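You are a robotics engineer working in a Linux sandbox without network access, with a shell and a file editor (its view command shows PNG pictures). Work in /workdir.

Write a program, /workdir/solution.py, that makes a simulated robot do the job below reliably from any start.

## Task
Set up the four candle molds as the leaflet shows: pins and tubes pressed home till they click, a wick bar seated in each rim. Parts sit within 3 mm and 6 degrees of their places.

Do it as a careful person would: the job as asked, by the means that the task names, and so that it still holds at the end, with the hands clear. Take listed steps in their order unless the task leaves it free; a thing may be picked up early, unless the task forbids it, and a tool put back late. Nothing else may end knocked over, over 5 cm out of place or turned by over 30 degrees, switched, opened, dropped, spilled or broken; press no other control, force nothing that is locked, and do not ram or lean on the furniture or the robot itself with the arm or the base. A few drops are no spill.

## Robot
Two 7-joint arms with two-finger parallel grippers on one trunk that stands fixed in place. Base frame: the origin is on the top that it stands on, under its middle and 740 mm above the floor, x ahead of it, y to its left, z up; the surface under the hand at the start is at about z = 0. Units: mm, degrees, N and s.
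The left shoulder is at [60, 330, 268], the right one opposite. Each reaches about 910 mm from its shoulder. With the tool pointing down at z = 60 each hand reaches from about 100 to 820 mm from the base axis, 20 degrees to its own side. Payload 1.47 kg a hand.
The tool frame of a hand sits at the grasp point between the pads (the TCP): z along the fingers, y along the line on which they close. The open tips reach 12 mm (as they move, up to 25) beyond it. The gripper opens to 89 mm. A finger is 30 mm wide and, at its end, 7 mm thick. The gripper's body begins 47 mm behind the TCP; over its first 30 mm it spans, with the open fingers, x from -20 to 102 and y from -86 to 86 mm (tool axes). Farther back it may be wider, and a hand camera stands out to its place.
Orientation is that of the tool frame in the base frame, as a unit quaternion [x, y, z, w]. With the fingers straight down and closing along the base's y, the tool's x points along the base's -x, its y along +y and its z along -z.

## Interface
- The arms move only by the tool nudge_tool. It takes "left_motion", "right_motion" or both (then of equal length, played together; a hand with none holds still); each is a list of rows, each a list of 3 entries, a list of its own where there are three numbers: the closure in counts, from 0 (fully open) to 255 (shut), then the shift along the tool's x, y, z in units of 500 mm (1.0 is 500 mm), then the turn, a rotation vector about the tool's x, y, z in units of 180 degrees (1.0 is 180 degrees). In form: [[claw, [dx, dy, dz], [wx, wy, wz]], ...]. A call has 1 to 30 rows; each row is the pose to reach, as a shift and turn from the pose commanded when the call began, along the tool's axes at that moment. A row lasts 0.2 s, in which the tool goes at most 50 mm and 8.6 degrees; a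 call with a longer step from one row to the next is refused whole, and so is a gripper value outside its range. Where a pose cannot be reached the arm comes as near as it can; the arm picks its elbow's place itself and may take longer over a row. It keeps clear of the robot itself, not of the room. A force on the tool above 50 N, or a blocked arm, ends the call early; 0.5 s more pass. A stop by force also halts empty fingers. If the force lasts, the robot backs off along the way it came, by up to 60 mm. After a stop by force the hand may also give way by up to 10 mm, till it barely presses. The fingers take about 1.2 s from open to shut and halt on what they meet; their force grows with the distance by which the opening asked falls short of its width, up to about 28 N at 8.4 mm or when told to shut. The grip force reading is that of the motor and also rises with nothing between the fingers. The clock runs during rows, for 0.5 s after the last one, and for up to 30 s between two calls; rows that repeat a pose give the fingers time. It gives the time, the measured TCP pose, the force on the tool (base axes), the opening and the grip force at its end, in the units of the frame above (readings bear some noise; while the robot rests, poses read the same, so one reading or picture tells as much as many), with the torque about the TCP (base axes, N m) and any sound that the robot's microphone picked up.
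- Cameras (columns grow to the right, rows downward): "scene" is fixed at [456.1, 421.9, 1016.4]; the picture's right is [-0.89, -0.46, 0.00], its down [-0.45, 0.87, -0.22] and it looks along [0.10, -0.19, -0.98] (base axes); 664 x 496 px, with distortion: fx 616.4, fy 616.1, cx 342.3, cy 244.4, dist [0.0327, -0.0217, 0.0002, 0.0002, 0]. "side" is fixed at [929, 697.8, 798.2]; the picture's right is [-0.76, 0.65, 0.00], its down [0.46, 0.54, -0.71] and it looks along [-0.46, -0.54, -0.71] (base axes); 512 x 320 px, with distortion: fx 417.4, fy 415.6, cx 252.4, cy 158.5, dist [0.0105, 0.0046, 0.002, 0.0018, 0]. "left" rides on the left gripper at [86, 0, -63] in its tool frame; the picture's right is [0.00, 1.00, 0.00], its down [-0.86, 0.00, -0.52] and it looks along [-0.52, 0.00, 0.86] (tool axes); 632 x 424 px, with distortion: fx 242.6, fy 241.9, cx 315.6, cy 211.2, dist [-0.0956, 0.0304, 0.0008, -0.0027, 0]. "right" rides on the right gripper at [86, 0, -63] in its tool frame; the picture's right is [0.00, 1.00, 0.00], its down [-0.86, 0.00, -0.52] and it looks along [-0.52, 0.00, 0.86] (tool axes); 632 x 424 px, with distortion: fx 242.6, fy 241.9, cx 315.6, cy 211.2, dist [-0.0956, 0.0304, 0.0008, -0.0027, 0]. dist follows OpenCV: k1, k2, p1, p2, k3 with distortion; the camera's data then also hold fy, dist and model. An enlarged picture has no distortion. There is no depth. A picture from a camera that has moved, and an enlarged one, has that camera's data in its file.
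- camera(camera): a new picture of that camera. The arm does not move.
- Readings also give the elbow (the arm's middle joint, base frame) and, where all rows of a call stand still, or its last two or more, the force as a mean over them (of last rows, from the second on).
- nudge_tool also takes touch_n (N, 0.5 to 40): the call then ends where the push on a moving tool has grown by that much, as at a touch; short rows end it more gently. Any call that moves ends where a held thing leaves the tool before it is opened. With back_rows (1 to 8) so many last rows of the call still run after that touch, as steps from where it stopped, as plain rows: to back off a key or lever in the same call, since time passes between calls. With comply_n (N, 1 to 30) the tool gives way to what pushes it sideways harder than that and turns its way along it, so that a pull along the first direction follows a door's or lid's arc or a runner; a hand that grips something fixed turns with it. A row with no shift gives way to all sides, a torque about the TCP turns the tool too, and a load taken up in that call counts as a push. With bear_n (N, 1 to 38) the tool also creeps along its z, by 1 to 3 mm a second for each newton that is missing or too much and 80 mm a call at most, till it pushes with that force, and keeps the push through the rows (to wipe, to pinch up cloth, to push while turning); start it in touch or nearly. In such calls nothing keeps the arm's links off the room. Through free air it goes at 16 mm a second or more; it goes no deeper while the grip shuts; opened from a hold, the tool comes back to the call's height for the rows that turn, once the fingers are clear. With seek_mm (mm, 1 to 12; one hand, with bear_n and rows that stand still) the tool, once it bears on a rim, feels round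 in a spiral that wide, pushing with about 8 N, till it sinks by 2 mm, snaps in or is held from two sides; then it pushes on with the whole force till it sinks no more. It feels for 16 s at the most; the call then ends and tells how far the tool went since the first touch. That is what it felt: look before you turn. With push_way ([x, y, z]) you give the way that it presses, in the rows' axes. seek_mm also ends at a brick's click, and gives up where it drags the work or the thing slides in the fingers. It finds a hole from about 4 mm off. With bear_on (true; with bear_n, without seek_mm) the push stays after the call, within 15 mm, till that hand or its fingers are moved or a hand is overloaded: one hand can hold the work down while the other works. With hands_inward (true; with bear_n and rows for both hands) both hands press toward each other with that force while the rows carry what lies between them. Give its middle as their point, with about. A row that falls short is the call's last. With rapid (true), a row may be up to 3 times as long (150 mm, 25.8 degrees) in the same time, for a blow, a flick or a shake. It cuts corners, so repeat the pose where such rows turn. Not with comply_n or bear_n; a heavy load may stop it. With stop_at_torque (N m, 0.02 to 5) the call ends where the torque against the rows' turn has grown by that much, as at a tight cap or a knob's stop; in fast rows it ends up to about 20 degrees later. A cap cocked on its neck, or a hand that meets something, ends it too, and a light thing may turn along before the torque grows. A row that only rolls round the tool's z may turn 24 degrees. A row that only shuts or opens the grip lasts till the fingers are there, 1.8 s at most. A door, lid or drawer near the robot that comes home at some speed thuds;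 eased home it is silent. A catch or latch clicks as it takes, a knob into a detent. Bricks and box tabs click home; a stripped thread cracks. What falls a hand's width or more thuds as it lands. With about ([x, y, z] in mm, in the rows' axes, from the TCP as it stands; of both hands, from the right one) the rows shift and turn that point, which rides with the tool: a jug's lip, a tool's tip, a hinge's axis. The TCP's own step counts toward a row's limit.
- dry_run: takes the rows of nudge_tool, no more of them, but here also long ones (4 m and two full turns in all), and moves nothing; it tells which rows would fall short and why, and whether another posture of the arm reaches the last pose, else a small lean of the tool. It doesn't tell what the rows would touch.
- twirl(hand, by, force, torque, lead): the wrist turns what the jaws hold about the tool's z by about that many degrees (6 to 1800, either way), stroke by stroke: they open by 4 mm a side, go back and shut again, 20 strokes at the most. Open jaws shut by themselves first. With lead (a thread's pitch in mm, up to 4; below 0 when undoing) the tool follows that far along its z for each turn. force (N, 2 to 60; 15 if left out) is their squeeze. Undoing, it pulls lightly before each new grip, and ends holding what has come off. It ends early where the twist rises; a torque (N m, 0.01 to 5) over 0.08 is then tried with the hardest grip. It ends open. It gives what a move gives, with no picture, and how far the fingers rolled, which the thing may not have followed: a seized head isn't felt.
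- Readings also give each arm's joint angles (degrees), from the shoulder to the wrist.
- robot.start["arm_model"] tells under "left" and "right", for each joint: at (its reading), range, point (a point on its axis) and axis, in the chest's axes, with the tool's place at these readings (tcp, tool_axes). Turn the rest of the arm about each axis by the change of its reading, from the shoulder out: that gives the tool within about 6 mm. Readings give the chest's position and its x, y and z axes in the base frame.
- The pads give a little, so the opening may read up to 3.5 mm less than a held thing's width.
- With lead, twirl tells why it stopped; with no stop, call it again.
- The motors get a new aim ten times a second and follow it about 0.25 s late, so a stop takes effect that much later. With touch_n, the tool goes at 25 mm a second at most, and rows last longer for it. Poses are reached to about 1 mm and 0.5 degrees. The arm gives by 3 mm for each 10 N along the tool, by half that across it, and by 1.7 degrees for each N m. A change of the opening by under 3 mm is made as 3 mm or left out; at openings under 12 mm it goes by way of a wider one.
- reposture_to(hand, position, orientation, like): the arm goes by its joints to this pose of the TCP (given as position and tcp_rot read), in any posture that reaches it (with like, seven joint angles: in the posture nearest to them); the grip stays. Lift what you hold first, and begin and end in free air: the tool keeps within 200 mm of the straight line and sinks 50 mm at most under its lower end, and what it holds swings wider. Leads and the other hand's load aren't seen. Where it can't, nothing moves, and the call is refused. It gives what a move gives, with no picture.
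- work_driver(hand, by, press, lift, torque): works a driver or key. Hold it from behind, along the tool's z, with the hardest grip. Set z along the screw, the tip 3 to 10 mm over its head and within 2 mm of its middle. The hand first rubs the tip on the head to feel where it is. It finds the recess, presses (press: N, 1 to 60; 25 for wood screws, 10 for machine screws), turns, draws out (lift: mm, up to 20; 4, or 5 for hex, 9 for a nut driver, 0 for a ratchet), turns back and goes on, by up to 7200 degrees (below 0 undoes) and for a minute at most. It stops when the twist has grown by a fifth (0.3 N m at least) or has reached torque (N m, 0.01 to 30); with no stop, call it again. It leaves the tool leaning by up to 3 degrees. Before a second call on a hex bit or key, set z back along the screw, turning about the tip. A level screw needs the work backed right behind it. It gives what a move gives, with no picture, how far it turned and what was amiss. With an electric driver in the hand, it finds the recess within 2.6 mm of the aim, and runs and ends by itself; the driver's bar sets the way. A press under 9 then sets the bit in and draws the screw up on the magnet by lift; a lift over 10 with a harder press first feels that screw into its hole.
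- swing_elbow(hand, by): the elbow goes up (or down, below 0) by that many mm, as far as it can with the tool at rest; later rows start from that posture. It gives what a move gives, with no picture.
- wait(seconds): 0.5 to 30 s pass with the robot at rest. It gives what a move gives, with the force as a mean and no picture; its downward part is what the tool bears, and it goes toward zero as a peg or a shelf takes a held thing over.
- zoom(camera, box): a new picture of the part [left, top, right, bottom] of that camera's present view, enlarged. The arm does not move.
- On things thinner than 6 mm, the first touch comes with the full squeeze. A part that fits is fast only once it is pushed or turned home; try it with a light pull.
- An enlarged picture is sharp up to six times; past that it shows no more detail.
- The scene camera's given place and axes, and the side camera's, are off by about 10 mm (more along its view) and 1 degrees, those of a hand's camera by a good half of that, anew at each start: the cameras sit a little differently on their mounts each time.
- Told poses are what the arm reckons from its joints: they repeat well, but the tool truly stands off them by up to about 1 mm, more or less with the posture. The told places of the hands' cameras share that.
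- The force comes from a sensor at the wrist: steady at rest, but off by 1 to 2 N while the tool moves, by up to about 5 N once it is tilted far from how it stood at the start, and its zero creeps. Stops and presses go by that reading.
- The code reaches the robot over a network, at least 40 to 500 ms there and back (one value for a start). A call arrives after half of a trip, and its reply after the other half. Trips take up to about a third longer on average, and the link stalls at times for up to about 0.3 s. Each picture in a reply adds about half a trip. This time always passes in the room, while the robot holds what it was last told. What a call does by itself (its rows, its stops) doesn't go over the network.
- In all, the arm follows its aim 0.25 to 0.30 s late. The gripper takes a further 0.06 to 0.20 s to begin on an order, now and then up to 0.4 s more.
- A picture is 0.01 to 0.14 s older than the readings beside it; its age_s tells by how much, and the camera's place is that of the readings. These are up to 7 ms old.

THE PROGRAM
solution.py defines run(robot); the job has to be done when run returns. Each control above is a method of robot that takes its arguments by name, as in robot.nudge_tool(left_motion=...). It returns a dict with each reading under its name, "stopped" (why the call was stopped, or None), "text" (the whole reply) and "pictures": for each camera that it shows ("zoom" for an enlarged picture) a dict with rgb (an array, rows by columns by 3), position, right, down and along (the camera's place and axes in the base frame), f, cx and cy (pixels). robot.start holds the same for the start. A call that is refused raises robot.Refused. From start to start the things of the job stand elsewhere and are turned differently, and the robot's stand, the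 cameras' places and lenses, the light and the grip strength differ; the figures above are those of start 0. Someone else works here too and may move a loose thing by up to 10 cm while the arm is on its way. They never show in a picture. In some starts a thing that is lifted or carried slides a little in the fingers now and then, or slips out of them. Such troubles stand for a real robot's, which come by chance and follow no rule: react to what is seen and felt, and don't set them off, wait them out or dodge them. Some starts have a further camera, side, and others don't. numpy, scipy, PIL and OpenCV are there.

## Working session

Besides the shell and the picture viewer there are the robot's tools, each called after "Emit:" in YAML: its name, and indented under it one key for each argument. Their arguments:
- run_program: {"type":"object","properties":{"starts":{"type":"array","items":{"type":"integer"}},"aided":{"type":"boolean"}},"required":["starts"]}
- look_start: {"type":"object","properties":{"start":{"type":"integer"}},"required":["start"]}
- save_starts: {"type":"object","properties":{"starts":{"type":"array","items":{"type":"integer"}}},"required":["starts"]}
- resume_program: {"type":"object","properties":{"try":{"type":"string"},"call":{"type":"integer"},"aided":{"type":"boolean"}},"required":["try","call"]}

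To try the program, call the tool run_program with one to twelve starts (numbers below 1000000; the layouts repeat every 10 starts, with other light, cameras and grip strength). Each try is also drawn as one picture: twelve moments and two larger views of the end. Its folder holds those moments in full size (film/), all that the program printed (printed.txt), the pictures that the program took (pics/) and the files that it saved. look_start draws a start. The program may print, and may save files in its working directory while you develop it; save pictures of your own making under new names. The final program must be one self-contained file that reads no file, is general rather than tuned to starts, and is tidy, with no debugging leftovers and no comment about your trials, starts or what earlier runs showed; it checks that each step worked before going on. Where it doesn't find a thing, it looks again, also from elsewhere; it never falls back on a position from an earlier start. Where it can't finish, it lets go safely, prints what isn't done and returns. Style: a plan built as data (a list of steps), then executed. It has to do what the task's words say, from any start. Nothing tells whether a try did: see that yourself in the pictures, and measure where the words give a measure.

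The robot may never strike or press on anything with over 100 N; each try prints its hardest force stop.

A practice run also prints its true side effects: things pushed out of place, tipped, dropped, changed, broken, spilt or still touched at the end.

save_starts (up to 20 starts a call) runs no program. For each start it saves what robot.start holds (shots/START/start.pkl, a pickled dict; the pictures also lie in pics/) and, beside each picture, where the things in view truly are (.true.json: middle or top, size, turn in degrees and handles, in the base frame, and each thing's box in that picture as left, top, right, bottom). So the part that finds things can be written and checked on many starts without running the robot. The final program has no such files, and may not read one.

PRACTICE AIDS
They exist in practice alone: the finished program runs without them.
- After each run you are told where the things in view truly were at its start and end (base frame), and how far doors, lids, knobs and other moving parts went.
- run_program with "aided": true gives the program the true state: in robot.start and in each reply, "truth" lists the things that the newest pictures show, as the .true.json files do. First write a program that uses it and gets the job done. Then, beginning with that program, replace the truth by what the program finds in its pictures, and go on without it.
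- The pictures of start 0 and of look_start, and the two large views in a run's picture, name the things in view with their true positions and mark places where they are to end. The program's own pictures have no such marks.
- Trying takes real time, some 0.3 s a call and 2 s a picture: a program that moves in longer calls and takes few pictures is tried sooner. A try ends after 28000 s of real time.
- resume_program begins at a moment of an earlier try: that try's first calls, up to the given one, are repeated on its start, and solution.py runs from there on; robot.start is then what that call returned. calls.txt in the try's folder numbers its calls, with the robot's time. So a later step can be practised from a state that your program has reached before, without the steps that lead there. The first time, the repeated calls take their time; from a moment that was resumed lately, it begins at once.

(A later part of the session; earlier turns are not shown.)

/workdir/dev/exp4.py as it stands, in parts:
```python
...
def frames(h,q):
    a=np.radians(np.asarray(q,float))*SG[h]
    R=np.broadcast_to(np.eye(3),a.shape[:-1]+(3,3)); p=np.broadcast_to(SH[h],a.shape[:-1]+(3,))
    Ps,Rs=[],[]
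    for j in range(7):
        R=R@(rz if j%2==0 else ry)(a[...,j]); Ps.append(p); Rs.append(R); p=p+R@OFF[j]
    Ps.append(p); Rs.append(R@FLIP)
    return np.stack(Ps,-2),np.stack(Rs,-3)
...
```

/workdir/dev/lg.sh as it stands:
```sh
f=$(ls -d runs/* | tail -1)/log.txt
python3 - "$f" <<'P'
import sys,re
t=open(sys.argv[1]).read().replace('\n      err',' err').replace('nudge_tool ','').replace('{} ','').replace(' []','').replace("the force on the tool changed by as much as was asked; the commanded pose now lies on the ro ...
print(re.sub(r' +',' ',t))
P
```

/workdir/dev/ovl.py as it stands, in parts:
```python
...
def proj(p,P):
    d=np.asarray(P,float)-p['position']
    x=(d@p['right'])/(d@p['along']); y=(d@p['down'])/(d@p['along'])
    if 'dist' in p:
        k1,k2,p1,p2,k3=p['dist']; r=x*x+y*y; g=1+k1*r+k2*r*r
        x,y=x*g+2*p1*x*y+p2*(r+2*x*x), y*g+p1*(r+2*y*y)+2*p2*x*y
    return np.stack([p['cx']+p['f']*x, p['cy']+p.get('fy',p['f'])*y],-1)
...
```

```bash
cd /workdir; sh dev/lg.sh | grep -v 'reposture\|err'; cat > dev/arm_ovl.py <<'E'
import sys,glob; sys.path.insert(0,'dev')
from ovl import *
S=pickle.load(open(sorted(glob.glob('runs/*/shots.pkl'))[-1],'rb')); out=[]
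for n,c,p,st,tr in S:
    p=list(p.values())[0]; k=1.45; im=cv2.resize(p['rgb'],None,fx=k,fy=k,interpolation=cv2.INTER_CUBIC); P,R=frames('left',st['left_joint angles'])
    for j,(o,Rj,zs) in enumerate([(P[0],R[0],range(-250,1,50)),(P[1],R[2],range(0,301,50)),(P[4],R[4],range(-350,1,50)),(P[7],R[7],range(-250,-100,50))]):
        for z in zs:
            c3=o+Rj[:,2]*z; v=c3-p['position']; s=np.cross(Rj[:,2],v); s/=np.linalg.norm(s)
            for r in (-100,-75,-50,0,50,75,100):
                cv2.circle(im,tuple(((proj(p,c3+s*r)+.5)*k).astype(int).tolist()),2,{0:(255,0,255),50:(255,0,0),75:(0,160,255),100:(0,0,255)}[abs(r)],-1)
    out.append(im[:610,:916] if c!='scene' else im[110:720,:916])
Image.fromarray(np.vstack([np.hstack(out[:2]),np.hstack(out[2:])])).save('dev/a.png')
E
python3 dev/arm_ovl.py
```

```text
[ 68. -31. -44. 86. -34. 91. -112.] [65.5, -30.1, -43.3, 85.7, -32.3, 90.1, -112.3]
[ 45. -11. -29. 77. -23. 71. -68.] [43.1, -10.5, -27.5, 77.1, -22.2, 70.5, -67.9]
[ 23. 10. -15. 68. -11. 50. -24.] [23.3, 9.9, -15.5, 67.9, -10.9, 50.8, -24.0]
[ 0. 30. 0. 60. 0. 30. 20.] [0.2, 30.0, -0.4, 59.8, 0.3, 30.1, 19.9]
[ 0. 75. 0. 35. 0. 30. 20.] [0.2, 75.4, -0.6, 34.2, 0.9, 30.5, 19.6]
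[ 12. -16. 5. 110. 30. 87. -127.] [12.1, -15.6, 4.8, 110.0, 29.7, 86.4, -126.6]
[ 21. -21. -17. 131. 55. 74. -104.] [20.7, -21.5, -16.9, 130.8, 55.5, 73.7, -104.0]
[ 0. 75. -45. 35. 0. 30. 20.] [-0.5, 74.5, -43.0, 34.9, -2.3, 29.8, 20.4]
[ 0. 75. -90. 35. 0. 30. 20.] [0.1, 74.2, -87.9, 35.2, -3.4, 30.0, 21.2]
Traceback (most recent call last):
  File "/workdir/dev/arm_ovl.py", line 12, in <module>
    Image.fromarray(np.vstack([np.hstack(out[:2]),np.hstack(out[2:])])).save('dev/a.png')
                               ~~~~~~~~~^^^^^^^^^
ValueError: all the input array dimensions except for the concatenation axis must match exactly, but along dimension 0, the array at index 0 has size 610 and the array at index 1 has size 609
```

View /workdir/dev/a.png

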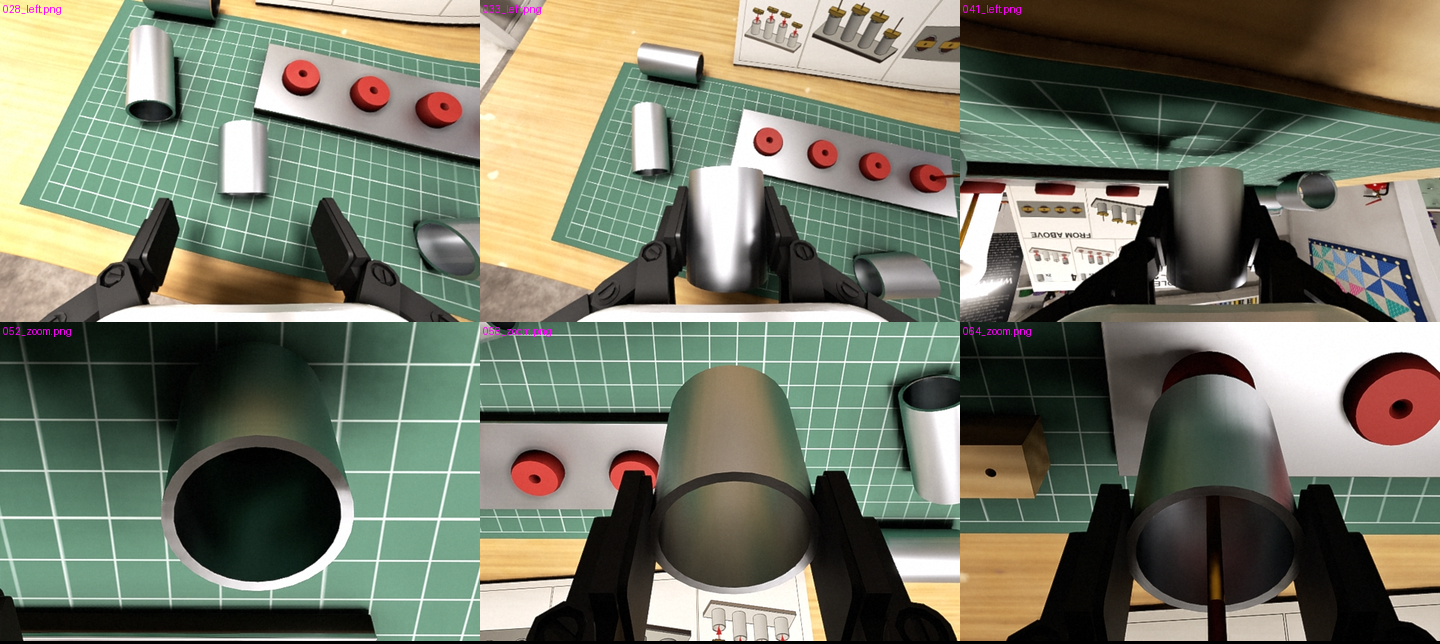

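```bash
cd /workdir; ls; ls dev runs; cat dev/kin.py
```

```text
dev
pics
runs
shots
solution.py
start0
dev:
a.png
arm_ovl.py
ba0.py
base.py
exp3.py
exp4.py
kin.py
kin0.py
lf.py
lg.sh
mont.py
ov.py
ov0.png
ov12.png
ov18.png
ov6.png
ovl.py
t1.py
vis0.py

runs:
002_start1
003_start1
003_start3
003_start7
004_start0
005_start0
006_start0
007_start0
008_start0
009_start0
010_start0
011_start0
012_start0
013_start10
014_start10
015_start6
import numpy as np
from scipy.spatial.transform import Rotation as Rot
SH={'left':np.array([60.,330,268]),'right':np.array([60.,-330,268])}
SG={'left':np.array([-1.,1,-1,1,-1,1,-1]),'right':np.ones(7)}
LO=np.array([-175.,-116,-175,-3,-175,-95,-175]); HI=np.array([175.,118,175,181,175,178,175])
OFF=np.array([[0,0,0],[0,0,0],[52.5,0,293],[-77.5,0,342.5],[0,0,0],[-76,0,97],[0,0,149.8]])
def rz(a):
    c,s=np.cos(a),np.sin(a); o=np.zeros(np.shape(a)+(3,3)); o[...,0,0]=c;o[...,0,1]=-s;o[...,1,0]=s;o[...,1,1]=c;o[...,2,2]=1; return o
def ry(a):
    c,s=np.cos(a),np.sin(a); o=np.zeros(np.shape(a)+(3,3)); o[...,0,0]=c;o[...,0,2]=s;o[...,2,0]=-s;o[...,2,2]=c;o[...,1,1]=1; return o
FLIP=np.diag([-1.,-1,1])
def frames(h,q):
    a=np.radians(np.asarray(q,float))*SG[h]
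    R=np.broadcast_to(np.eye(3),a.shape[:-1]+(3,3)); p=np.broadcast_to(SH[h],a.shape[:-1]+(3,))
    Ps,Rs=[],[]
    for j in range(7):
        R=R@(rz if j%2==0 else ry)(a[...,j]); Ps.append(p); Rs.append(R); p=p+R@OFF[j]
    Ps.append(p); Rs.append(R@FLIP)
    return np.stack(Ps,-2),np.stack(Rs,-3)
def fk(h,q):
    P,R=frames(h,q); return P[...,7,:],R[...,7,:,:]
def jac(h,q):
    P,R=frames(h,q)
    ax=np.stack([R[...,j,:,2 if j%2==0 else 1]*SG[h][j] for j in range(7)],-2)
    return np.concatenate([np.cross(ax,P[...,7:8,:]-P[...,:7,:]),ax],-1).swapaxes(-1,-2),P[...,7,:],R[...,7,:,:]
def track(h,q,p1,R1,n=20,W=None):
    q=np.array(q,float); p0,R0=fk(h,q); w=Rot.from_matrix(R1@R0.T).as_rotvec()
    W=np.ones(7) if W is None else W
    for i in range(1,n+1):
        pt=p0+(p1-p0)*i/n; Rt=Rot.from_rotvec(w*i/n).as_matrix()@R0
        for k in range(3):
            J,p,R=jac(h,q); e=np.r_[pt-p,Rot.from_matrix(Rt@R.T).as_rotvec()]
            q=q+np.degrees(W*(np.linalg.pinv(J*W)@e))
    return q
def ik(h,p,R,q7=np.arange(-172,173,4.)):
    a7=np.radians(q7)*SG[h][6]
    R6=R@FLIP@rz(-a7); W=p-R[:,2]*OFF[6,2]-R6@OFF[5]-SH[h]
    d=np.linalg.norm(W,axis=1); l1=np.linalg.norm(OFF[2]); l2=np.linalg.norm(OFF[3])
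    c=(d*d-l1*l1-l2*l2)/(2*l1*l2); ok=np.abs(c)<=1
    R6,W,d,c,a7=R6[ok],W[ok],d[ok],c[ok],a7[ok]
    a4=np.arccos(c)+np.arctan2(OFF[2,0],OFF[2,2])-np.arctan2(OFF[3,0],OFF[3,2])
    v=OFF[2]+ry(a4)@OFF[3]; th=np.arctan2(v[:,0],v[:,2]); n=W/d[:,None]; b=a4-th
    y6=R6[:,:,1]; yn=(y6*n).sum(1); e1=y6-yn[:,None]*n; m=np.linalg.norm(e1,axis=1)+1e-9; e1/=m[:,None]; e2=np.cross(n,e1)
    cs=-np.cos(b)*yn/(np.sin(b)*m); out=[]
    for s in (1,-1):
        ok=np.abs(cs)<=1; sn=s*np.sqrt(np.clip(1-cs*cs,0,1))
        x=cs[:,None]*e1+sn[:,None]*e2
        R3=np.stack([x,np.cross(n,x),n],-1)@ry(-th)
        M=(R3@ry(a4)).swapaxes(1,2)@R6
        a5=np.arctan2(-M[:,0,1],M[:,1,1]); a6=np.arctan2(-M[:,2,0],M[:,2,2])
        for t in (1,-1):
            a2=t*np.arccos(np.clip(R3[:,2,2],-1,1)); a1=np.arctan2(t*R3[:,1,2],t*R3[:,0,2]); a3=np.arctan2(t*R3[:,2,1],-t*R3[:,2,0])
            q=np.degrees(np.stack([a1,a2,a3,a4,a5,a6,a7],1))*SG[h]
            out.append(q[ok&((q>=LO)&(q<=HI)).all(1)])
    return np.concatenate(out)
```

```bash
cd /workdir; cat dev/base.py; cat dev/vis0.py; cat dev/ba0.py; cat dev/arm_ovl.py; cat dev/exp4.py; cat dev/mont.py dev/ovl.py dev/lg.sh
```

```text
import numpy as np, cv2, pickle, json
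from scipy.spatial.transform import Rotation as Rot
LOG=open('log.txt','w')
def log(*a):
    print(*a,file=LOG); LOG.flush()
def proj(p,P):
    d=np.asarray(P,float)-p['position']
    x=(d@p['right'])/(d@p['along']); y=(d@p['down'])/(d@p['along'])
    if 'dist' in p:
        k1,k2,p1,p2,k3=p['dist']; r=x*x+y*y; g=1+k1*r+k2*r*r
        x,y=x*g+2*p1*x*y+p2*(r+2*x*x), y*g+p1*(r+2*y*y)+2*p2*x*y
    return np.array([p['cx']+p['f']*x, p['cy']+p.get('fy',p['f'])*y])
def down(yaw=0,tilt=0):
    return Rot.from_euler('z',yaw,degrees=True).as_matrix()@np.diag([-1.,1,-1])@Rot.from_euler('y',tilt,degrees=True).as_matrix()
class B:
    def __init__(s,robot):
        s.r=robot; s.last=robot.start; s.claw={'left':0,'right':0}; s.pics=dict(robot.start['pictures'])
    def pose(s,h): return np.array(s.last[h+'_position']),Rot.from_quat(s.last[h+'_tcp_rot']).as_matrix()
    def do(s,name,**k):
        o=getattr(s.r,name)(**k)
        if 'left_position' in o: s.last=o
        s.pics.update(o.get('pictures',{}))
        s.n=getattr(s,'n',0)+1
        h=k.get('hand') or ('left' if 'left_motion' in k else 'right' if 'right_motion' in k else None)
        if h and 'left_position' in o:
            ex=[l for l in o['text'].split('\n') if not l.startswith(('left_','right_','chest','t:','truth')) and 'joints allow' not in l]
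            log(s.n,name,{a:b for a,b in k.items() if 'motion' not in a and a not in('hand','like','position','orientation')},o[h+'_position'],'F',o[h+'_wrist_force'],'w',o[h+'_gripper_width'],o[h+'_finger_force'],ex)
        if o.get('pictures'): s.shots=getattr(s,'shots',[])+[(s.n,k.get('camera'),o['pictures'],{a:b for a,b in s.last.items() if a not in('pictures','text')},o.get('truth'))]
        return o
    def move(s,h,p,R=None,claw=None,step=40,hold=0,**k):
        if not hasattr(s,'cmd'): s.cmd={}
        p0,R0=s.cmd.get(h) or s.pose(h)
        if R is None:R=R0
        if claw is not None:s.claw[h]=claw
        p=np.array(p,float)
        d=R0.T@(p-p0); w=Rot.from_matrix(R0.T@R).as_rotvec(degrees=True)
        n=int(max(1,np.ceil(np.linalg.norm(d)/step),np.ceil(np.linalg.norm(w)/8)))
        rows=[[s.claw[h],(d*min(i,n)/n/500).tolist(),(w*min(i,n)/n/180).tolist()] for i in range(1,n+1+hold)]
        o=s.do('nudge_tool',**{h+'_motion':rows},**k)
        s.cmd[h]=(p,R) if not o['stopped'] else s.pose(h)
        pm,Rm=s.pose(h); log('      err',(pm-p).round(1),Rot.from_matrix(Rm@R.T).as_rotvec(degrees=True).round(2))
        return o
    def grip(s,h,c):
        s.claw[h]=c
        return s.do('nudge_tool',**{h+'_motion':[[c,[0,0,0],[0,0,0]]]})
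    def zoomat(s,cam,P,r,fresh=True):
        if fresh: s.do('camera',camera=cam)
        p=s.pics[cam]; c=proj(p,P); H,W=p['rgb'].shape[:2]
        rr=r*p['f']/((np.array(P)-p['position'])@p['along'])
        box=[int(max(0,c[0]-rr)),int(max(0,c[1]-rr*H/W)),int(min(W,c[0]+rr)),int(min(H,c[1]+rr*H/W))]
        return s.do('zoom',camera=cam,box=box)['pictures']['zoom']

def goto(b,h,p,R):
    s=ik(h,np.array(p,float),R); q=np.array(b.last[h+'_joint angles'])
    P,_=frames(h,s); cost=np.abs(s-q).max(1)*.3-P[:,3,2]*.6+np.maximum(0,np.abs(s)-150).sum(1)*3
    k=s[np.argmin(cost)]
    b.cmd=getattr(b,'cmd',{}); b.cmd[h]=(np.array(p,float),R)
    return b.do('reposture_to',hand=h,position=[float(x) for x in p],orientation=Rot.from_matrix(R).as_quat().tolist(),like=k.tolist())
def truth(b,name,near=None):
    o=b.do('camera',camera='side')
    for t in o['truth']:
        if name in t['name'] and (near is None or np.hypot(t['centre'][0]-near[0],t['centre'][1]-near[1])<30): log('   T',t['name'],t['centre'],t['yaw'],t['tilt'],t['foot_top_z'])
import numpy as np, cv2
from scipy.spatial.transform import Rotation as Rot
from scipy.optimize import least_squares
from scipy import ndimage as ni
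def rv(w): return Rot.from_rotvec(np.radians(w)).as_matrix()
class View:
    def __init__(s,p,fix=None):
        s.rgb=p['rgb'].astype('f4'); s.p=np.array(p['position'],float); s.R=np.c_[p['right'],p['down'],p['along']]
        u,_,v=np.linalg.svd(s.R); s.R=u@v
        s.f=np.array([p['f'],p.get('fy',p['f'])]); s.c=np.array([p['cx'],p['cy']]); s.d=np.array(p.get('dist',[0]*5),float)
        s.fix=np.zeros(6) if fix is None else fix
    def pose(s,fix=None):
        fix=s.fix if fix is None else fix
        return s.p+s.R@fix[:3], s.R@rv(fix[3:])
    def project(s,P,fix=None):
        p,R=s.pose(fix); d=(P-p)@R; z=np.maximum(d[...,2],1); x,y=d[...,0]/z,d[...,1]/z
        k1,k2,p1,p2,k3=s.d; r=np.minimum(x*x+y*y,4); g=1+k1*r+k2*r*r
        return np.stack([x*g+2*p1*x*y+p2*(r+2*x*x), y*g+p1*(r+2*y*y)+2*p2*x*y],-1)*s.f+s.c
def ring(r,z,n=48):
    a=np.arange(n)*2*np.pi/n; return np.c_[r*np.cos(a),r*np.sin(a),np.full(n,z)]
import pickle,sys
sys.path.insert(0,'dev')
from vis0 import *
np.set_printoptions(precision=2,suppress=True,linewidth=150)
S=pickle.load(open('runs/006_start0/shots.pkl','rb'))
V=[View(list(s[2].values())[0]) for s in S[:9]]
def feat(v):
    r,g,b=np.moveaxis(cv2.GaussianBlur(v.rgb,(0,0),.6),2,0); return (r-(g+b)/2)/(r+g+b+30)
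F=[feat(v) for v in V]
def pts(x,k):
    P=np.r_[ring(x[10],36),ring(x[11],x[12])]+[(k-1.5)*x[9],0,0]
    return P@rv([0,0,x[8]]).T+[x[6],x[7],0]
x=np.array([0,0,0,0,0,0,550,152,0,75,18.5,20,23.])
for it,rad in enumerate([12,8,5,3,3,3]):
    obs=[]
    for v,f in zip(V,F):
        for k in range(4):
            u=v.project(pts(x,k),x[:6]); H,W=f.shape
            if (u<0).any() or (u>[W,H]).any(): continue
            if v.f[0]<300 and (u[:,1]>250).any() and (np.abs(u[:,0]-316)>70).any(): continue
            i=cv2.convexHull(u.astype('f4'),returnPoints=False).ravel(); h=u[i]
            t=np.roll(h,-1,0)-np.roll(h,1,0); n=np.c_[t[:,1],-t[:,0]]; n/=np.linalg.norm(n,axis=1)[:,None]
            if ((h-h.mean(0))*n).sum()<0:n=-n
            sc=v.f[0]/242; d=np.arange(-rad*sc,rad*sc+.01,.25); q=h[:,None]+d[None,:,None]*n[:,None]
            pr=ni.map_coordinates(f,[q[...,1],q[...,0]],order=1); g=-np.gradient(ni.gaussian_filter1d(pr,2,axis=1),axis=1)
            o=d[g.argmax(1)]
            obs.append((v,k,i,n,((h+o[:,None]*n)*n).sum(1),sc**.5))
    res=lambda x:np.concatenate([((v.project(pts(x,k)[i],x[:6])*n).sum(1)-c)/sc for v,k,i,n,c,sc in obs])
    r=least_squares(res,x,loss='soft_l1',f_scale=.5); x=r.x; print(x,np.median(np.abs(r.fun)),len(obs))
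print(np.sqrt(np.diag(np.linalg.inv(r.jac.T@r.jac)))*2)
import sys,glob; sys.path.insert(0,'dev')
from ovl import *
S=pickle.load(open(sorted(glob.glob('runs/*/shots.pkl'))[-1],'rb')); out=[]
for n,c,p,st,tr in S:
    p=list(p.values())[0]; k=1.45; im=cv2.resize(p['rgb'],None,fx=k,fy=k,interpolation=cv2.INTER_CUBIC); P,R=frames('left',st['left_joint angles'])
    for j,(o,Rj,zs) in enumerate([(P[0],R[0],range(-250,1,50)),(P[1],R[2],range(0,301,50)),(P[4],R[4],range(-350,1,50)),(P[7],R[7],range(-250,-100,50))]):
        for z in zs:
            c3=o+Rj[:,2]*z; v=c3-p['position']; s=np.cross(Rj[:,2],v); s/=np.linalg.norm(s)
            for r in (-100,-75,-50,0,50,75,100):
                cv2.circle(im,tuple(((proj(p,c3+s*r)+.5)*k).astype(int).tolist()),2,{0:(255,0,255),50:(255,0,0),75:(0,160,255),100:(0,0,255)}[abs(r)],-1)
    out.append(im[:610,:916] if c!='scene' else im[110:720,:916])
Image.fromarray(np.vstack([np.hstack(out[:2]),np.hstack(out[2:])])).save('dev/a.png')
import numpy as np
from scipy.spatial.transform import Rotation as Rot
SH={'left':np.array([60.,330,268]),'right':np.array([60.,-330,268])}
SG={'left':np.array([-1.,1,-1,1,-1,1,-1]),'right':np.ones(7)}
LO=np.array([-175.,-116,-175,-3,-175,-95,-175]); HI=np.array([175.,118,175,181,175,178,175])
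OFF=np.array([[0,0,0],[0,0,0],[52.5,0,293],[-77.5,0,342.5],[0,0,0],[-76,0,97],[0,0,149.8]])
def rz(a):
    c,s=np.cos(a),np.sin(a); o=np.zeros(np.shape(a)+(3,3)); o[...,0,0]=c;o[...,0,1]=-s;o[...,1,0]=s;o[...,1,1]=c;o[...,2,2]=1; return o
def ry(a):
    c,s=np.cos(a),np.sin(a); o=np.zeros(np.shape(a)+(3,3)); o[...,0,0]=c;o[...,0,2]=s;o[...,2,0]=-s;o[...,2,2]=c;o[...,1,1]=1; return o
FLIP=np.diag([-1.,-1,1])
def frames(h,q):
    a=np.radians(np.asarray(q,float))*SG[h]
    R=np.broadcast_to(np.eye(3),a.shape[:-1]+(3,3)); p=np.broadcast_to(SH[h],a.shape[:-1]+(3,))
    Ps,Rs=[],[]
    for j in range(7):
        R=R@(rz if j%2==0 else ry)(a[...,j]); Ps.append(p); Rs.append(R); p=p+R@OFF[j]
    Ps.append(p); Rs.append(R@FLIP)
    return np.stack(Ps,-2),np.stack(Rs,-3)
def fk(h,q):
    P,R=frames(h,q); return P[...,7,:],R[...,7,:,:]
def jac(h,q):
    P,R=frames(h,q)
    ax=np.stack([R[...,j,:,2 if j%2==0 else 1]*SG[h][j] for j in range(7)],-2)
    return np.concatenate([np.cross(ax,P[...,7:8,:]-P[...,:7,:]),ax],-1).swapaxes(-1,-2),P[...,7,:],R[...,7,:,:]
def track(h,q,p1,R1,n=20,W=None):
    q=np.array(q,float); p0,R0=fk(h,q); w=Rot.from_matrix(R1@R0.T).as_rotvec()
    W=np.ones(7) if W is None else W
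    for i in range(1,n+1):
        pt=p0+(p1-p0)*i/n; Rt=Rot.from_rotvec(w*i/n).as_matrix()@R0
        for k in range(3):
            J,p,R=jac(h,q); e=np.r_[pt-p,Rot.from_matrix(Rt@R.T).as_rotvec()]
            q=q+np.degrees(W*(np.linalg.pinv(J*W)@e))
    return q
def ik(h,p,R,q7=np.arange(-172,173,4.)):
    a7=np.radians(q7)*SG[h][6]
    R6=R@FLIP@rz(-a7); W=p-R[:,2]*OFF[6,2]-R6@OFF[5]-SH[h]
    d=np.linalg.norm(W,axis=1); l1=np.linalg.norm(OFF[2]); l2=np.linalg.norm(OFF[3])
    c=(d*d-l1*l1-l2*l2)/(2*l1*l2); ok=np.abs(c)<=1
    R6,W,d,c,a7=R6[ok],W[ok],d[ok],c[ok],a7[ok]
    a4=np.arccos(c)+np.arctan2(OFF[2,0],OFF[2,2])-np.arctan2(OFF[3,0],OFF[3,2])
    v=OFF[2]+ry(a4)@OFF[3]; th=np.arctan2(v[:,0],v[:,2]); n=W/d[:,None]; b=a4-th
    y6=R6[:,:,1]; yn=(y6*n).sum(1); e1=y6-yn[:,None]*n; m=np.linalg.norm(e1,axis=1)+1e-9; e1/=m[:,None]; e2=np.cross(n,e1)
    cs=-np.cos(b)*yn/(np.sin(b)*m); out=[]
    for s in (1,-1):
        ok=np.abs(cs)<=1; sn=s*np.sqrt(np.clip(1-cs*cs,0,1))
        x=cs[:,None]*e1+sn[:,None]*e2
        R3=np.stack([x,np.cross(n,x),n],-1)@ry(-th)
        M=(R3@ry(a4)).swapaxes(1,2)@R6
        a5=np.arctan2(-M[:,0,1],M[:,1,1]); a6=np.arctan2(-M[:,2,0],M[:,2,2])
        for t in (1,-1):
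            a2=t*np.arccos(np.clip(R3[:,2,2],-1,1)); a1=np.arctan2(t*R3[:,1,2],t*R3[:,0,2]); a3=np.arctan2(t*R3[:,2,1],-t*R3[:,2,0])
            q=np.degrees(np.stack([a1,a2,a3,a4,a5,a6,a7],1))*SG[h]
            out.append(q[ok&((q>=LO)&(q<=HI)).all(1)])
    return np.concatenate(out)
import numpy as np, cv2, pickle, json
from scipy.spatial.transform import Rotation as Rot
LOG=open('log.txt','w')
def log(*a):
    print(*a,file=LOG); LOG.flush()
def proj(p,P):
    d=np.asarray(P,float)-p['position']
    x=(d@p['right'])/(d@p['along']); y=(d@p['down'])/(d@p['along'])
    if 'dist' in p:
        k1,k2,p1,p2,k3=p['dist']; r=x*x+y*y; g=1+k1*r+k2*r*r
        x,y=x*g+2*p1*x*y+p2*(r+2*x*x), y*g+p1*(r+2*y*y)+2*p2*x*y
    return np.array([p['cx']+p['f']*x, p['cy']+p.get('fy',p['f'])*y])
def down(yaw=0,tilt=0):
    return Rot.from_euler('z',yaw,degrees=True).as_matrix()@np.diag([-1.,1,-1])@Rot.from_euler('y',tilt,degrees=True).as_matrix()
class B:
    def __init__(s,robot):
        s.r=robot; s.last=robot.start; s.claw={'left':0,'right':0}; s.pics=dict(robot.start['pictures'])
    def pose(s,h): return np.array(s.last[h+'_position']),Rot.from_quat(s.last[h+'_tcp_rot']).as_matrix()
    def do(s,name,**k):
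        o=getattr(s.r,name)(**k)
        if 'left_position' in o: s.last=o
        s.pics.update(o.get('pictures',{}))
        s.n=getattr(s,'n',0)+1
        h=k.get('hand') or ('left' if 'left_motion' in k else 'right' if 'right_motion' in k else None)
        if h and 'left_position' in o:
            ex=[l for l in o['text'].split('\n') if not l.startswith(('left_','right_','chest','t:','truth','stops so')) and 'joints allow' not in l]
            log(s.n,name,{a:b for a,b in k.items() if 'motion' not in a and a not in('hand','like','position','orientation')},o[h+'_position'],'F',o[h+'_wrist_force'],'w',o[h+'_gripper_width'],o[h+'_finger_force'],ex)
        if o.get('pictures'): s.shots=getattr(s,'shots',[])+[(s.n,k.get('camera'),o['pictures'],{a:b for a,b in s.last.items() if a not in('pictures','text')},o.get('truth'))]
        return o
    def move(s,h,p,R=None,claw=None,step=40,hold=0,**k):
        if not hasattr(s,'cmd'): s.cmd={}
        p0,R0=s.cmd.get(h) or s.pose(h)
        if R is None:R=R0
        if claw is not None:s.claw[h]=claw
        p=np.array(p,float)
        d=R0.T@(p-p0); w=Rot.from_matrix(R0.T@R).as_rotvec(degrees=True)
        n=int(max(1,np.ceil(np.linalg.norm(d)/step),np.ceil(np.linalg.norm(w)/8)))
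        rows=[[s.claw[h],(d*min(i,n)/n/500).tolist(),(w*min(i,n)/n/180).tolist()] for i in range(1,n+1+hold)]
        o=s.do('nudge_tool',**{h+'_motion':rows},**k)
        s.cmd[h]=(p,R) if not o['stopped'] else s.pose(h)
        pm,Rm=s.pose(h); log('      err',(pm-p).round(1),Rot.from_matrix(Rm@R.T).as_rotvec(degrees=True).round(2))
        return o
    def grip(s,h,c):
        s.claw[h]=c
        return s.do('nudge_tool',**{h+'_motion':[[c,[0,0,0],[0,0,0]]]})
    def zoomat(s,cam,P,r,fresh=True):
        if fresh: s.do('camera',camera=cam)
        p=s.pics[cam]; c=proj(p,P); H,W=p['rgb'].shape[:2]
        rr=r*p['f']/((np.array(P)-p['position'])@p['along'])
        box=[int(max(0,c[0]-rr)),int(max(0,c[1]-rr*H/W)),int(min(W,c[0]+rr)),int(min(H,c[1]+rr*H/W))]
        return s.do('zoom',camera=cam,box=box)['pictures']['zoom']

def goto(b,h,p,R):
    s=ik(h,np.array(p,float),R); q=np.array(b.last[h+'_joint angles'])
    P,_=frames(h,s); cost=np.linalg.norm((s-q)*[1,1,1,1,1,1,.2],axis=1)*2-P[:,3,2]*.6+np.maximum(0,np.abs(s)-150).sum(1)*3
    k=s[np.argmin(cost)]; log(q,k.round())
    b.cmd=getattr(b,'cmd',{}); b.cmd[h]=(np.array(p,float),R)
    return b.do('reposture_to',hand=h,position=[float(x) for x in p],orientation=Rot.from_matrix(R).as_quat().tolist(),like=k.tolist())
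def truth(b,name,near=None):
    o=b.do('camera',camera='side')
    for t in o['truth']:
        if name in t['name'] and (near is None or np.hypot(t['centre'][0]-near[0],t['centre'][1]-near[1])<30): log('   T',t['name'],t['centre'],t['yaw'],t['tilt'],t['foot_top_z'])
def run(robot):
    b=B(robot); h='left'
    b.claw[h]=170
    try:
        goto(b,'right',[250,-550,400],down(-60))
        goto(b,h,[335,118,190],down(-90)); b.grip(h,170)
        b.move(h,[335,118,115],hold=2); b.grip(h,255); b.move(h,[335,118,180],step=20); b.move(h,[433,152,180],step=30)
        b.move(h,[433,152,150],step=10,hold=2); b.move(h,[433,152,110],step=5,touch_n=4); b.grip(h,200); b.move(h,[433,152,190]); b.grip(h,255)
        b.move(h,[433,152,140],step=5,touch_n=3); z=b.pose(h)[0][2]
        for i in range(1,8):
            if 'snap' in b.move(h,[433-.8*i,152+.3*i,z-3*i],hold=2)['text']: break
        b.move(h,[433,152,220]); log('-----')
        R=down(103,45); c=np.array([708,258,31.])-R[:,2]*6
        goto(b,h,[650,300,230],down(170)); goto(b,h,c-R[:,2]*70+[0,0,60],R); b.grip(h,0)
        b.move(h,c-R[:,2]*70,hold=2); b.do('camera',camera=h)
        b.move(h,c,step=15,hold=1); b.grip(h,255)
        b.move(h,c+[0,0,120],step=20); b.do('camera',camera=h)
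        for a in np.array([60,120,180])*np.sign(b.last["left_joint angles"][6]):
            R2=R@Rot.from_euler('z',a,degrees=True).as_matrix(); goto(b,h,c+[0,0,120],R2)
        b.move(h,[660,290,150],R2,step=20)
        if b.last['left_gripper_width']<30: return
        b.move(h,[660,290,60],step=20,hold=2); b.do('camera',camera=h)
        truth(b,'short',[660,290])
        b.move(h,[660,290,30],step=4,touch_n=4)
        b.grip(h,0)
        p=b.pose(h)[0]; b.move(h,p-R2[:,2]*70,step=15)
        o=b.do('camera',camera='side'); t=min((t for t in o['truth'] if 'short' in t['name']),key=lambda t:np.hypot(t['centre'][0]-660,t['centre'][1]-290)); log(t)
        x,y=t['centre'][:2]
        goto(b,h,[x,y,170],down(-90))
        b.move(h,[x,y,120],hold=2); b.zoomat(h,[x,y,50],60)
        b.move(h,[x,y,79.5],step=15,hold=1); b.grip(h,255)
        b.move(h,[x,y,230],step=25); b.zoomat(h,[x,y,190],70)
        b.move(h,[433,152,230],step=25,hold=2)
        if b.last['left_gripper_width']<30: return
        b.move(h,[433,152,125],step=5,hold=2); b.zoomat(h,[433,152,80],70)
        b.move(h,[433,152,85],step=4,touch_n=4)
        truth(b,'short',[433,152])
        z=b.pose(h)[0][2]; b.grip(h,90)
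        b.move(h,[433,152,z+30]); b.grip(h,146)
        b.move(h,[433,152,90],step=4,touch_n=3)
        z=b.pose(h)[0][2]
        for i in range(1,8):
            o=b.move(h,[433-.6*i,152+.3*i,z-3*i],hold=2)
            if 'snap' in o['text']: break
        b.move(h,[433,152,200],step=20); truth(b,'short',[433,152])
        b.grip(h,130)
        b.move(h,[351,257,200]); b.move(h,[351,257,90],down(41-180),hold=2); b.zoomat(h,[351,257,20],50)
        b.move(h,[351,257,39.5],step=10,hold=1); b.grip(h,255)
        b.move(h,[351,257,200],step=20); b.zoomat(h,[351,257,180],45)
        b.move(h,[433,152,200],down(-180)); b.move(h,[433,152,175],hold=2); b.zoomat(h,[433,152,150],45)
        truth(b,'bar',[433,152])
        b.move(h,[433,152,130],step=4,touch_n=3); b.zoomat(h,[433,152,110],45)
        b.move(h,[433,152,100],step=4,touch_n=3)
        truth(b,'bar',[433,152])
        b.grip(h,170); b.move(h,[433,152,220]); truth(b,'bar',[433,152])
        b.move(h,[433,200,170],down(-90,-20),hold=2); b.zoomat(h,[433,152,90],80)
    finally:
        pickle.dump(getattr(b,'shots',[]),open('shots.pkl','wb'))
import sys
from PIL import Image, ImageDraw
def mont(fs,out='dev/a.png',cols=3,w=632):
    ims=[Image.open(f).convert('RGB') for f in fs]
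    ims=[i.resize((w,int(i.height*w/i.width)),Image.LANCZOS) if i.width!=w else i for i in ims]
    h=max(i.height for i in ims); rows=(len(ims)+cols-1)//cols
    o=Image.new('RGB',(w*min(cols,len(ims)),h*rows))
    for k,i in enumerate(ims):
        ImageDraw.Draw(i).text((3,3),fs[k].split('/')[-1],fill=(255,0,255)); o.paste(i,(w*(k%cols),h*(k//cols)))
    o.save(out)
if __name__=='__main__':
    mont(sys.argv[3:],cols=int(sys.argv[1]),w=int(sys.argv[2]))
import pickle,sys,cv2,json,numpy as np
sys.path.insert(0,'dev')
from kin import *
from PIL import Image
def proj(p,P):
    d=np.asarray(P,float)-p['position']
    x=(d@p['right'])/(d@p['along']); y=(d@p['down'])/(d@p['along'])
    if 'dist' in p:
        k1,k2,p1,p2,k3=p['dist']; r=x*x+y*y; g=1+k1*r+k2*r*r
        x,y=x*g+2*p1*x*y+p2*(r+2*x*x), y*g+p1*(r+2*y*y)+2*p2*x*y
    return np.stack([p['cx']+p['f']*x, p['cy']+p.get('fy',p['f'])*y],-1)
if __name__=='__main__':
  out=[]
  for i,cam in [(7,'scene'),(15,'scene'),(10,'scene'),(5,'side'),(15,'side'),(2,'side')]:
    s=pickle.load(open(f'shots/{i}/start.pkl','rb')); p=s['pictures'][cam]
    t=[t for t in json.load(open(f'shots/{i}/pics/000_{cam}.true.json'))['things'] if 'leaflet' in t['name']][0]
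    im=p['rgb'].copy()
    a=np.radians(t['yaw']); u=np.array([np.cos(a),np.sin(a),0]); n=np.array([np.sin(a),-np.cos(a),0]); c=np.array(t['centre'])
    bot=c+n*96; bot[2]=0; top=c-n*39; top[2]=265; back=c-n*96; back[2]=0
    for A,B in((top,bot),(back,bot)):
        cv2.polylines(im,[proj(p,[A-u*210,A+u*210,B+u*210,B-u*210]).round().astype('i4')],True,(255,0,0) if A is top else (0,0,255),1)
    for h in SH:
        P,_=frames(h,s[h+'_joint angles']); cv2.polylines(im,[proj(p,P).round().astype('i4')],False,(255,0,255),1)
    out.append(cv2.resize(im,(600,448 if cam=='scene' else 375),interpolation=cv2.INTER_AREA))
  Image.fromarray(np.vstack([np.hstack(out[:3]),np.hstack(out[3:])])).save('dev/a.png')
f=$(ls -d runs/* | tail -1)/log.txt
python3 - "$f" <<'P'
import sys,re
t=open(sys.argv[1]).read().replace('\n      err',' err').replace('nudge_tool ','').replace('{} ','').replace(' []','').replace("the force on the tool changed by as much as was asked; the commanded pose now lies on the row's line, as far along as the tool got",'touch')
print(re.sub(r' +',' ',t))
P
```

```bash
cd /workdir; sed -i 's/im\[:610,:916\]/im[:600,:900]/; s/im\[110:720,:916\]/im[110:710,:900]/' dev/arm_ovl.py; rm -f dev/a.png; python3 dev/arm_ovl.py; ls -la dev/a.png; cat shots/5/pics/000_scene.true.json | head -c 5000
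```

```text
-rw-r--r-- 1 agent agent 2778541 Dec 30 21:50 dev/a.png
{"time_s": 0.0, "things": [{"name": "wick bar", "centre": [605.0, -55.0, 15.0], "size": [56.0, 18.0, 14.0], "yaw": -80.0, "tilt": 0, "foot_top_z": [8.0, 22.0], "box": [372, 237, 399, 257]}, {"name": "wick bar", "centre": [283.0, -112.0, 15.0], "size": [56.0, 18.0, 14.0], "yaw": -113.0, "tilt": 0, "foot_top_z": [8.0, 22.0], "box": [305, 131, 328, 142]}, {"name": "wick bar", "centre": [591.0, -184.0, 15.0], "size": [56.0, 18.0, 14.0], "yaw": 94.0, "tilt": 0, "foot_top_z": [8.0, 22.0], "box": [315, 250, 341, 267]}, {"name": "wick bar", "centre": [451.0, 98.0, 9.0], "size": [56.0, 18.0, 14.0], "yaw": 120.0, "tilt": 7, "foot_top_z": [-1.0, 19.0], "box": [413, 159, 433, 181]}, {"name": "wick pin", "centre": [427.0, -189.0, 66.0], "size": [4.0, 4.0, 115.0], "yaw": 135.0, "tilt": 1, "foot_top_z": [8.0, 123.0], "box": [300, 173, 304, 193]}, {"name": "short mold tube", "centre": [857.0, -451.0, 31.0], "size": [47.0, 46.0, 60.0], "yaw": 155.0, "tilt": 90, "foot_top_z": [8.0, 54.0], "box": [221, 408, 258, 438]}, {"name": "wick pin", "centre": [398.0, -160.0, 66.0], "size": [4.0, 4.0, 115.0], "yaw": 135.0, "tilt": 1, "foot_top_z": [8.0, 123.0], "box": [309, 158, 312, 179]}, {"name": "tall mold tube", "centre": [736.0, -551.0, 31.0], "size": [47.0, 46.0, 90.0], "yaw": 179.0, "tilt": 90, "foot_top_z": [8.0, 54.0], "box": [148, 360, 202, 398]}, {"name": "wick pin", "centre": [370.0, -132.0, 66.0], "size": [4.0, 4.0, 115.0], "yaw": 135.0, "tilt": 1, "foot_top_z": [8.0, 123.0], "box": [317, 144, 320, 165]}, {"name": "tall mold tube", "centre": [733.0, -229.0, 31.0], "size": [47.0, 46.0, 90.0], "yaw": 78.0, "tilt": 90, "foot_top_z": [8.0, 54.0], "box": [315, 301, 342, 349]}, {"name": "wick pin", "centre": [342.0, -104.0,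 66.0], "size": [4.0, 4.0, 115.0], "yaw": 135.0, "tilt": 1, "foot_top_z": [8.0, 123.0], "box": [326, 129, 328, 152]}, {"name": "short mold tube", "centre": [915.0, -365.0, 31.0], "size": [47.0, 46.0, 60.0], "yaw": -169.0, "tilt": 90, "foot_top_z": [8.0, 54.0], "box": [271, 418, 311, 458]}, {"name": "candle mold leaflet", "centre": [377.0, -446.0, 133.0], "size": [420.0, 193.0, 265.0], "yaw": 132.0, "tilt": 0, "foot_top_z": [0.0, 265.0], "box": [47, 58, 275, 311]}, {"name": "mold rack", "centre": [602.0, -317.0, 22.0], "size": [320.0, 90.0, 28.0], "yaw": 135.0, "tilt": 0, "foot_top_z": [8.0, 36.0], "box": [215, 213, 324, 360]}, {"name": "work board", "centre": [638.0, -282.0, 17.0], "size": [760.0, 300.0, 34.0], "yaw": 135.0, "tilt": 0, "foot_top_z": [0.0, 34.0], "box": [133, 139, 425, 501]}]}
```

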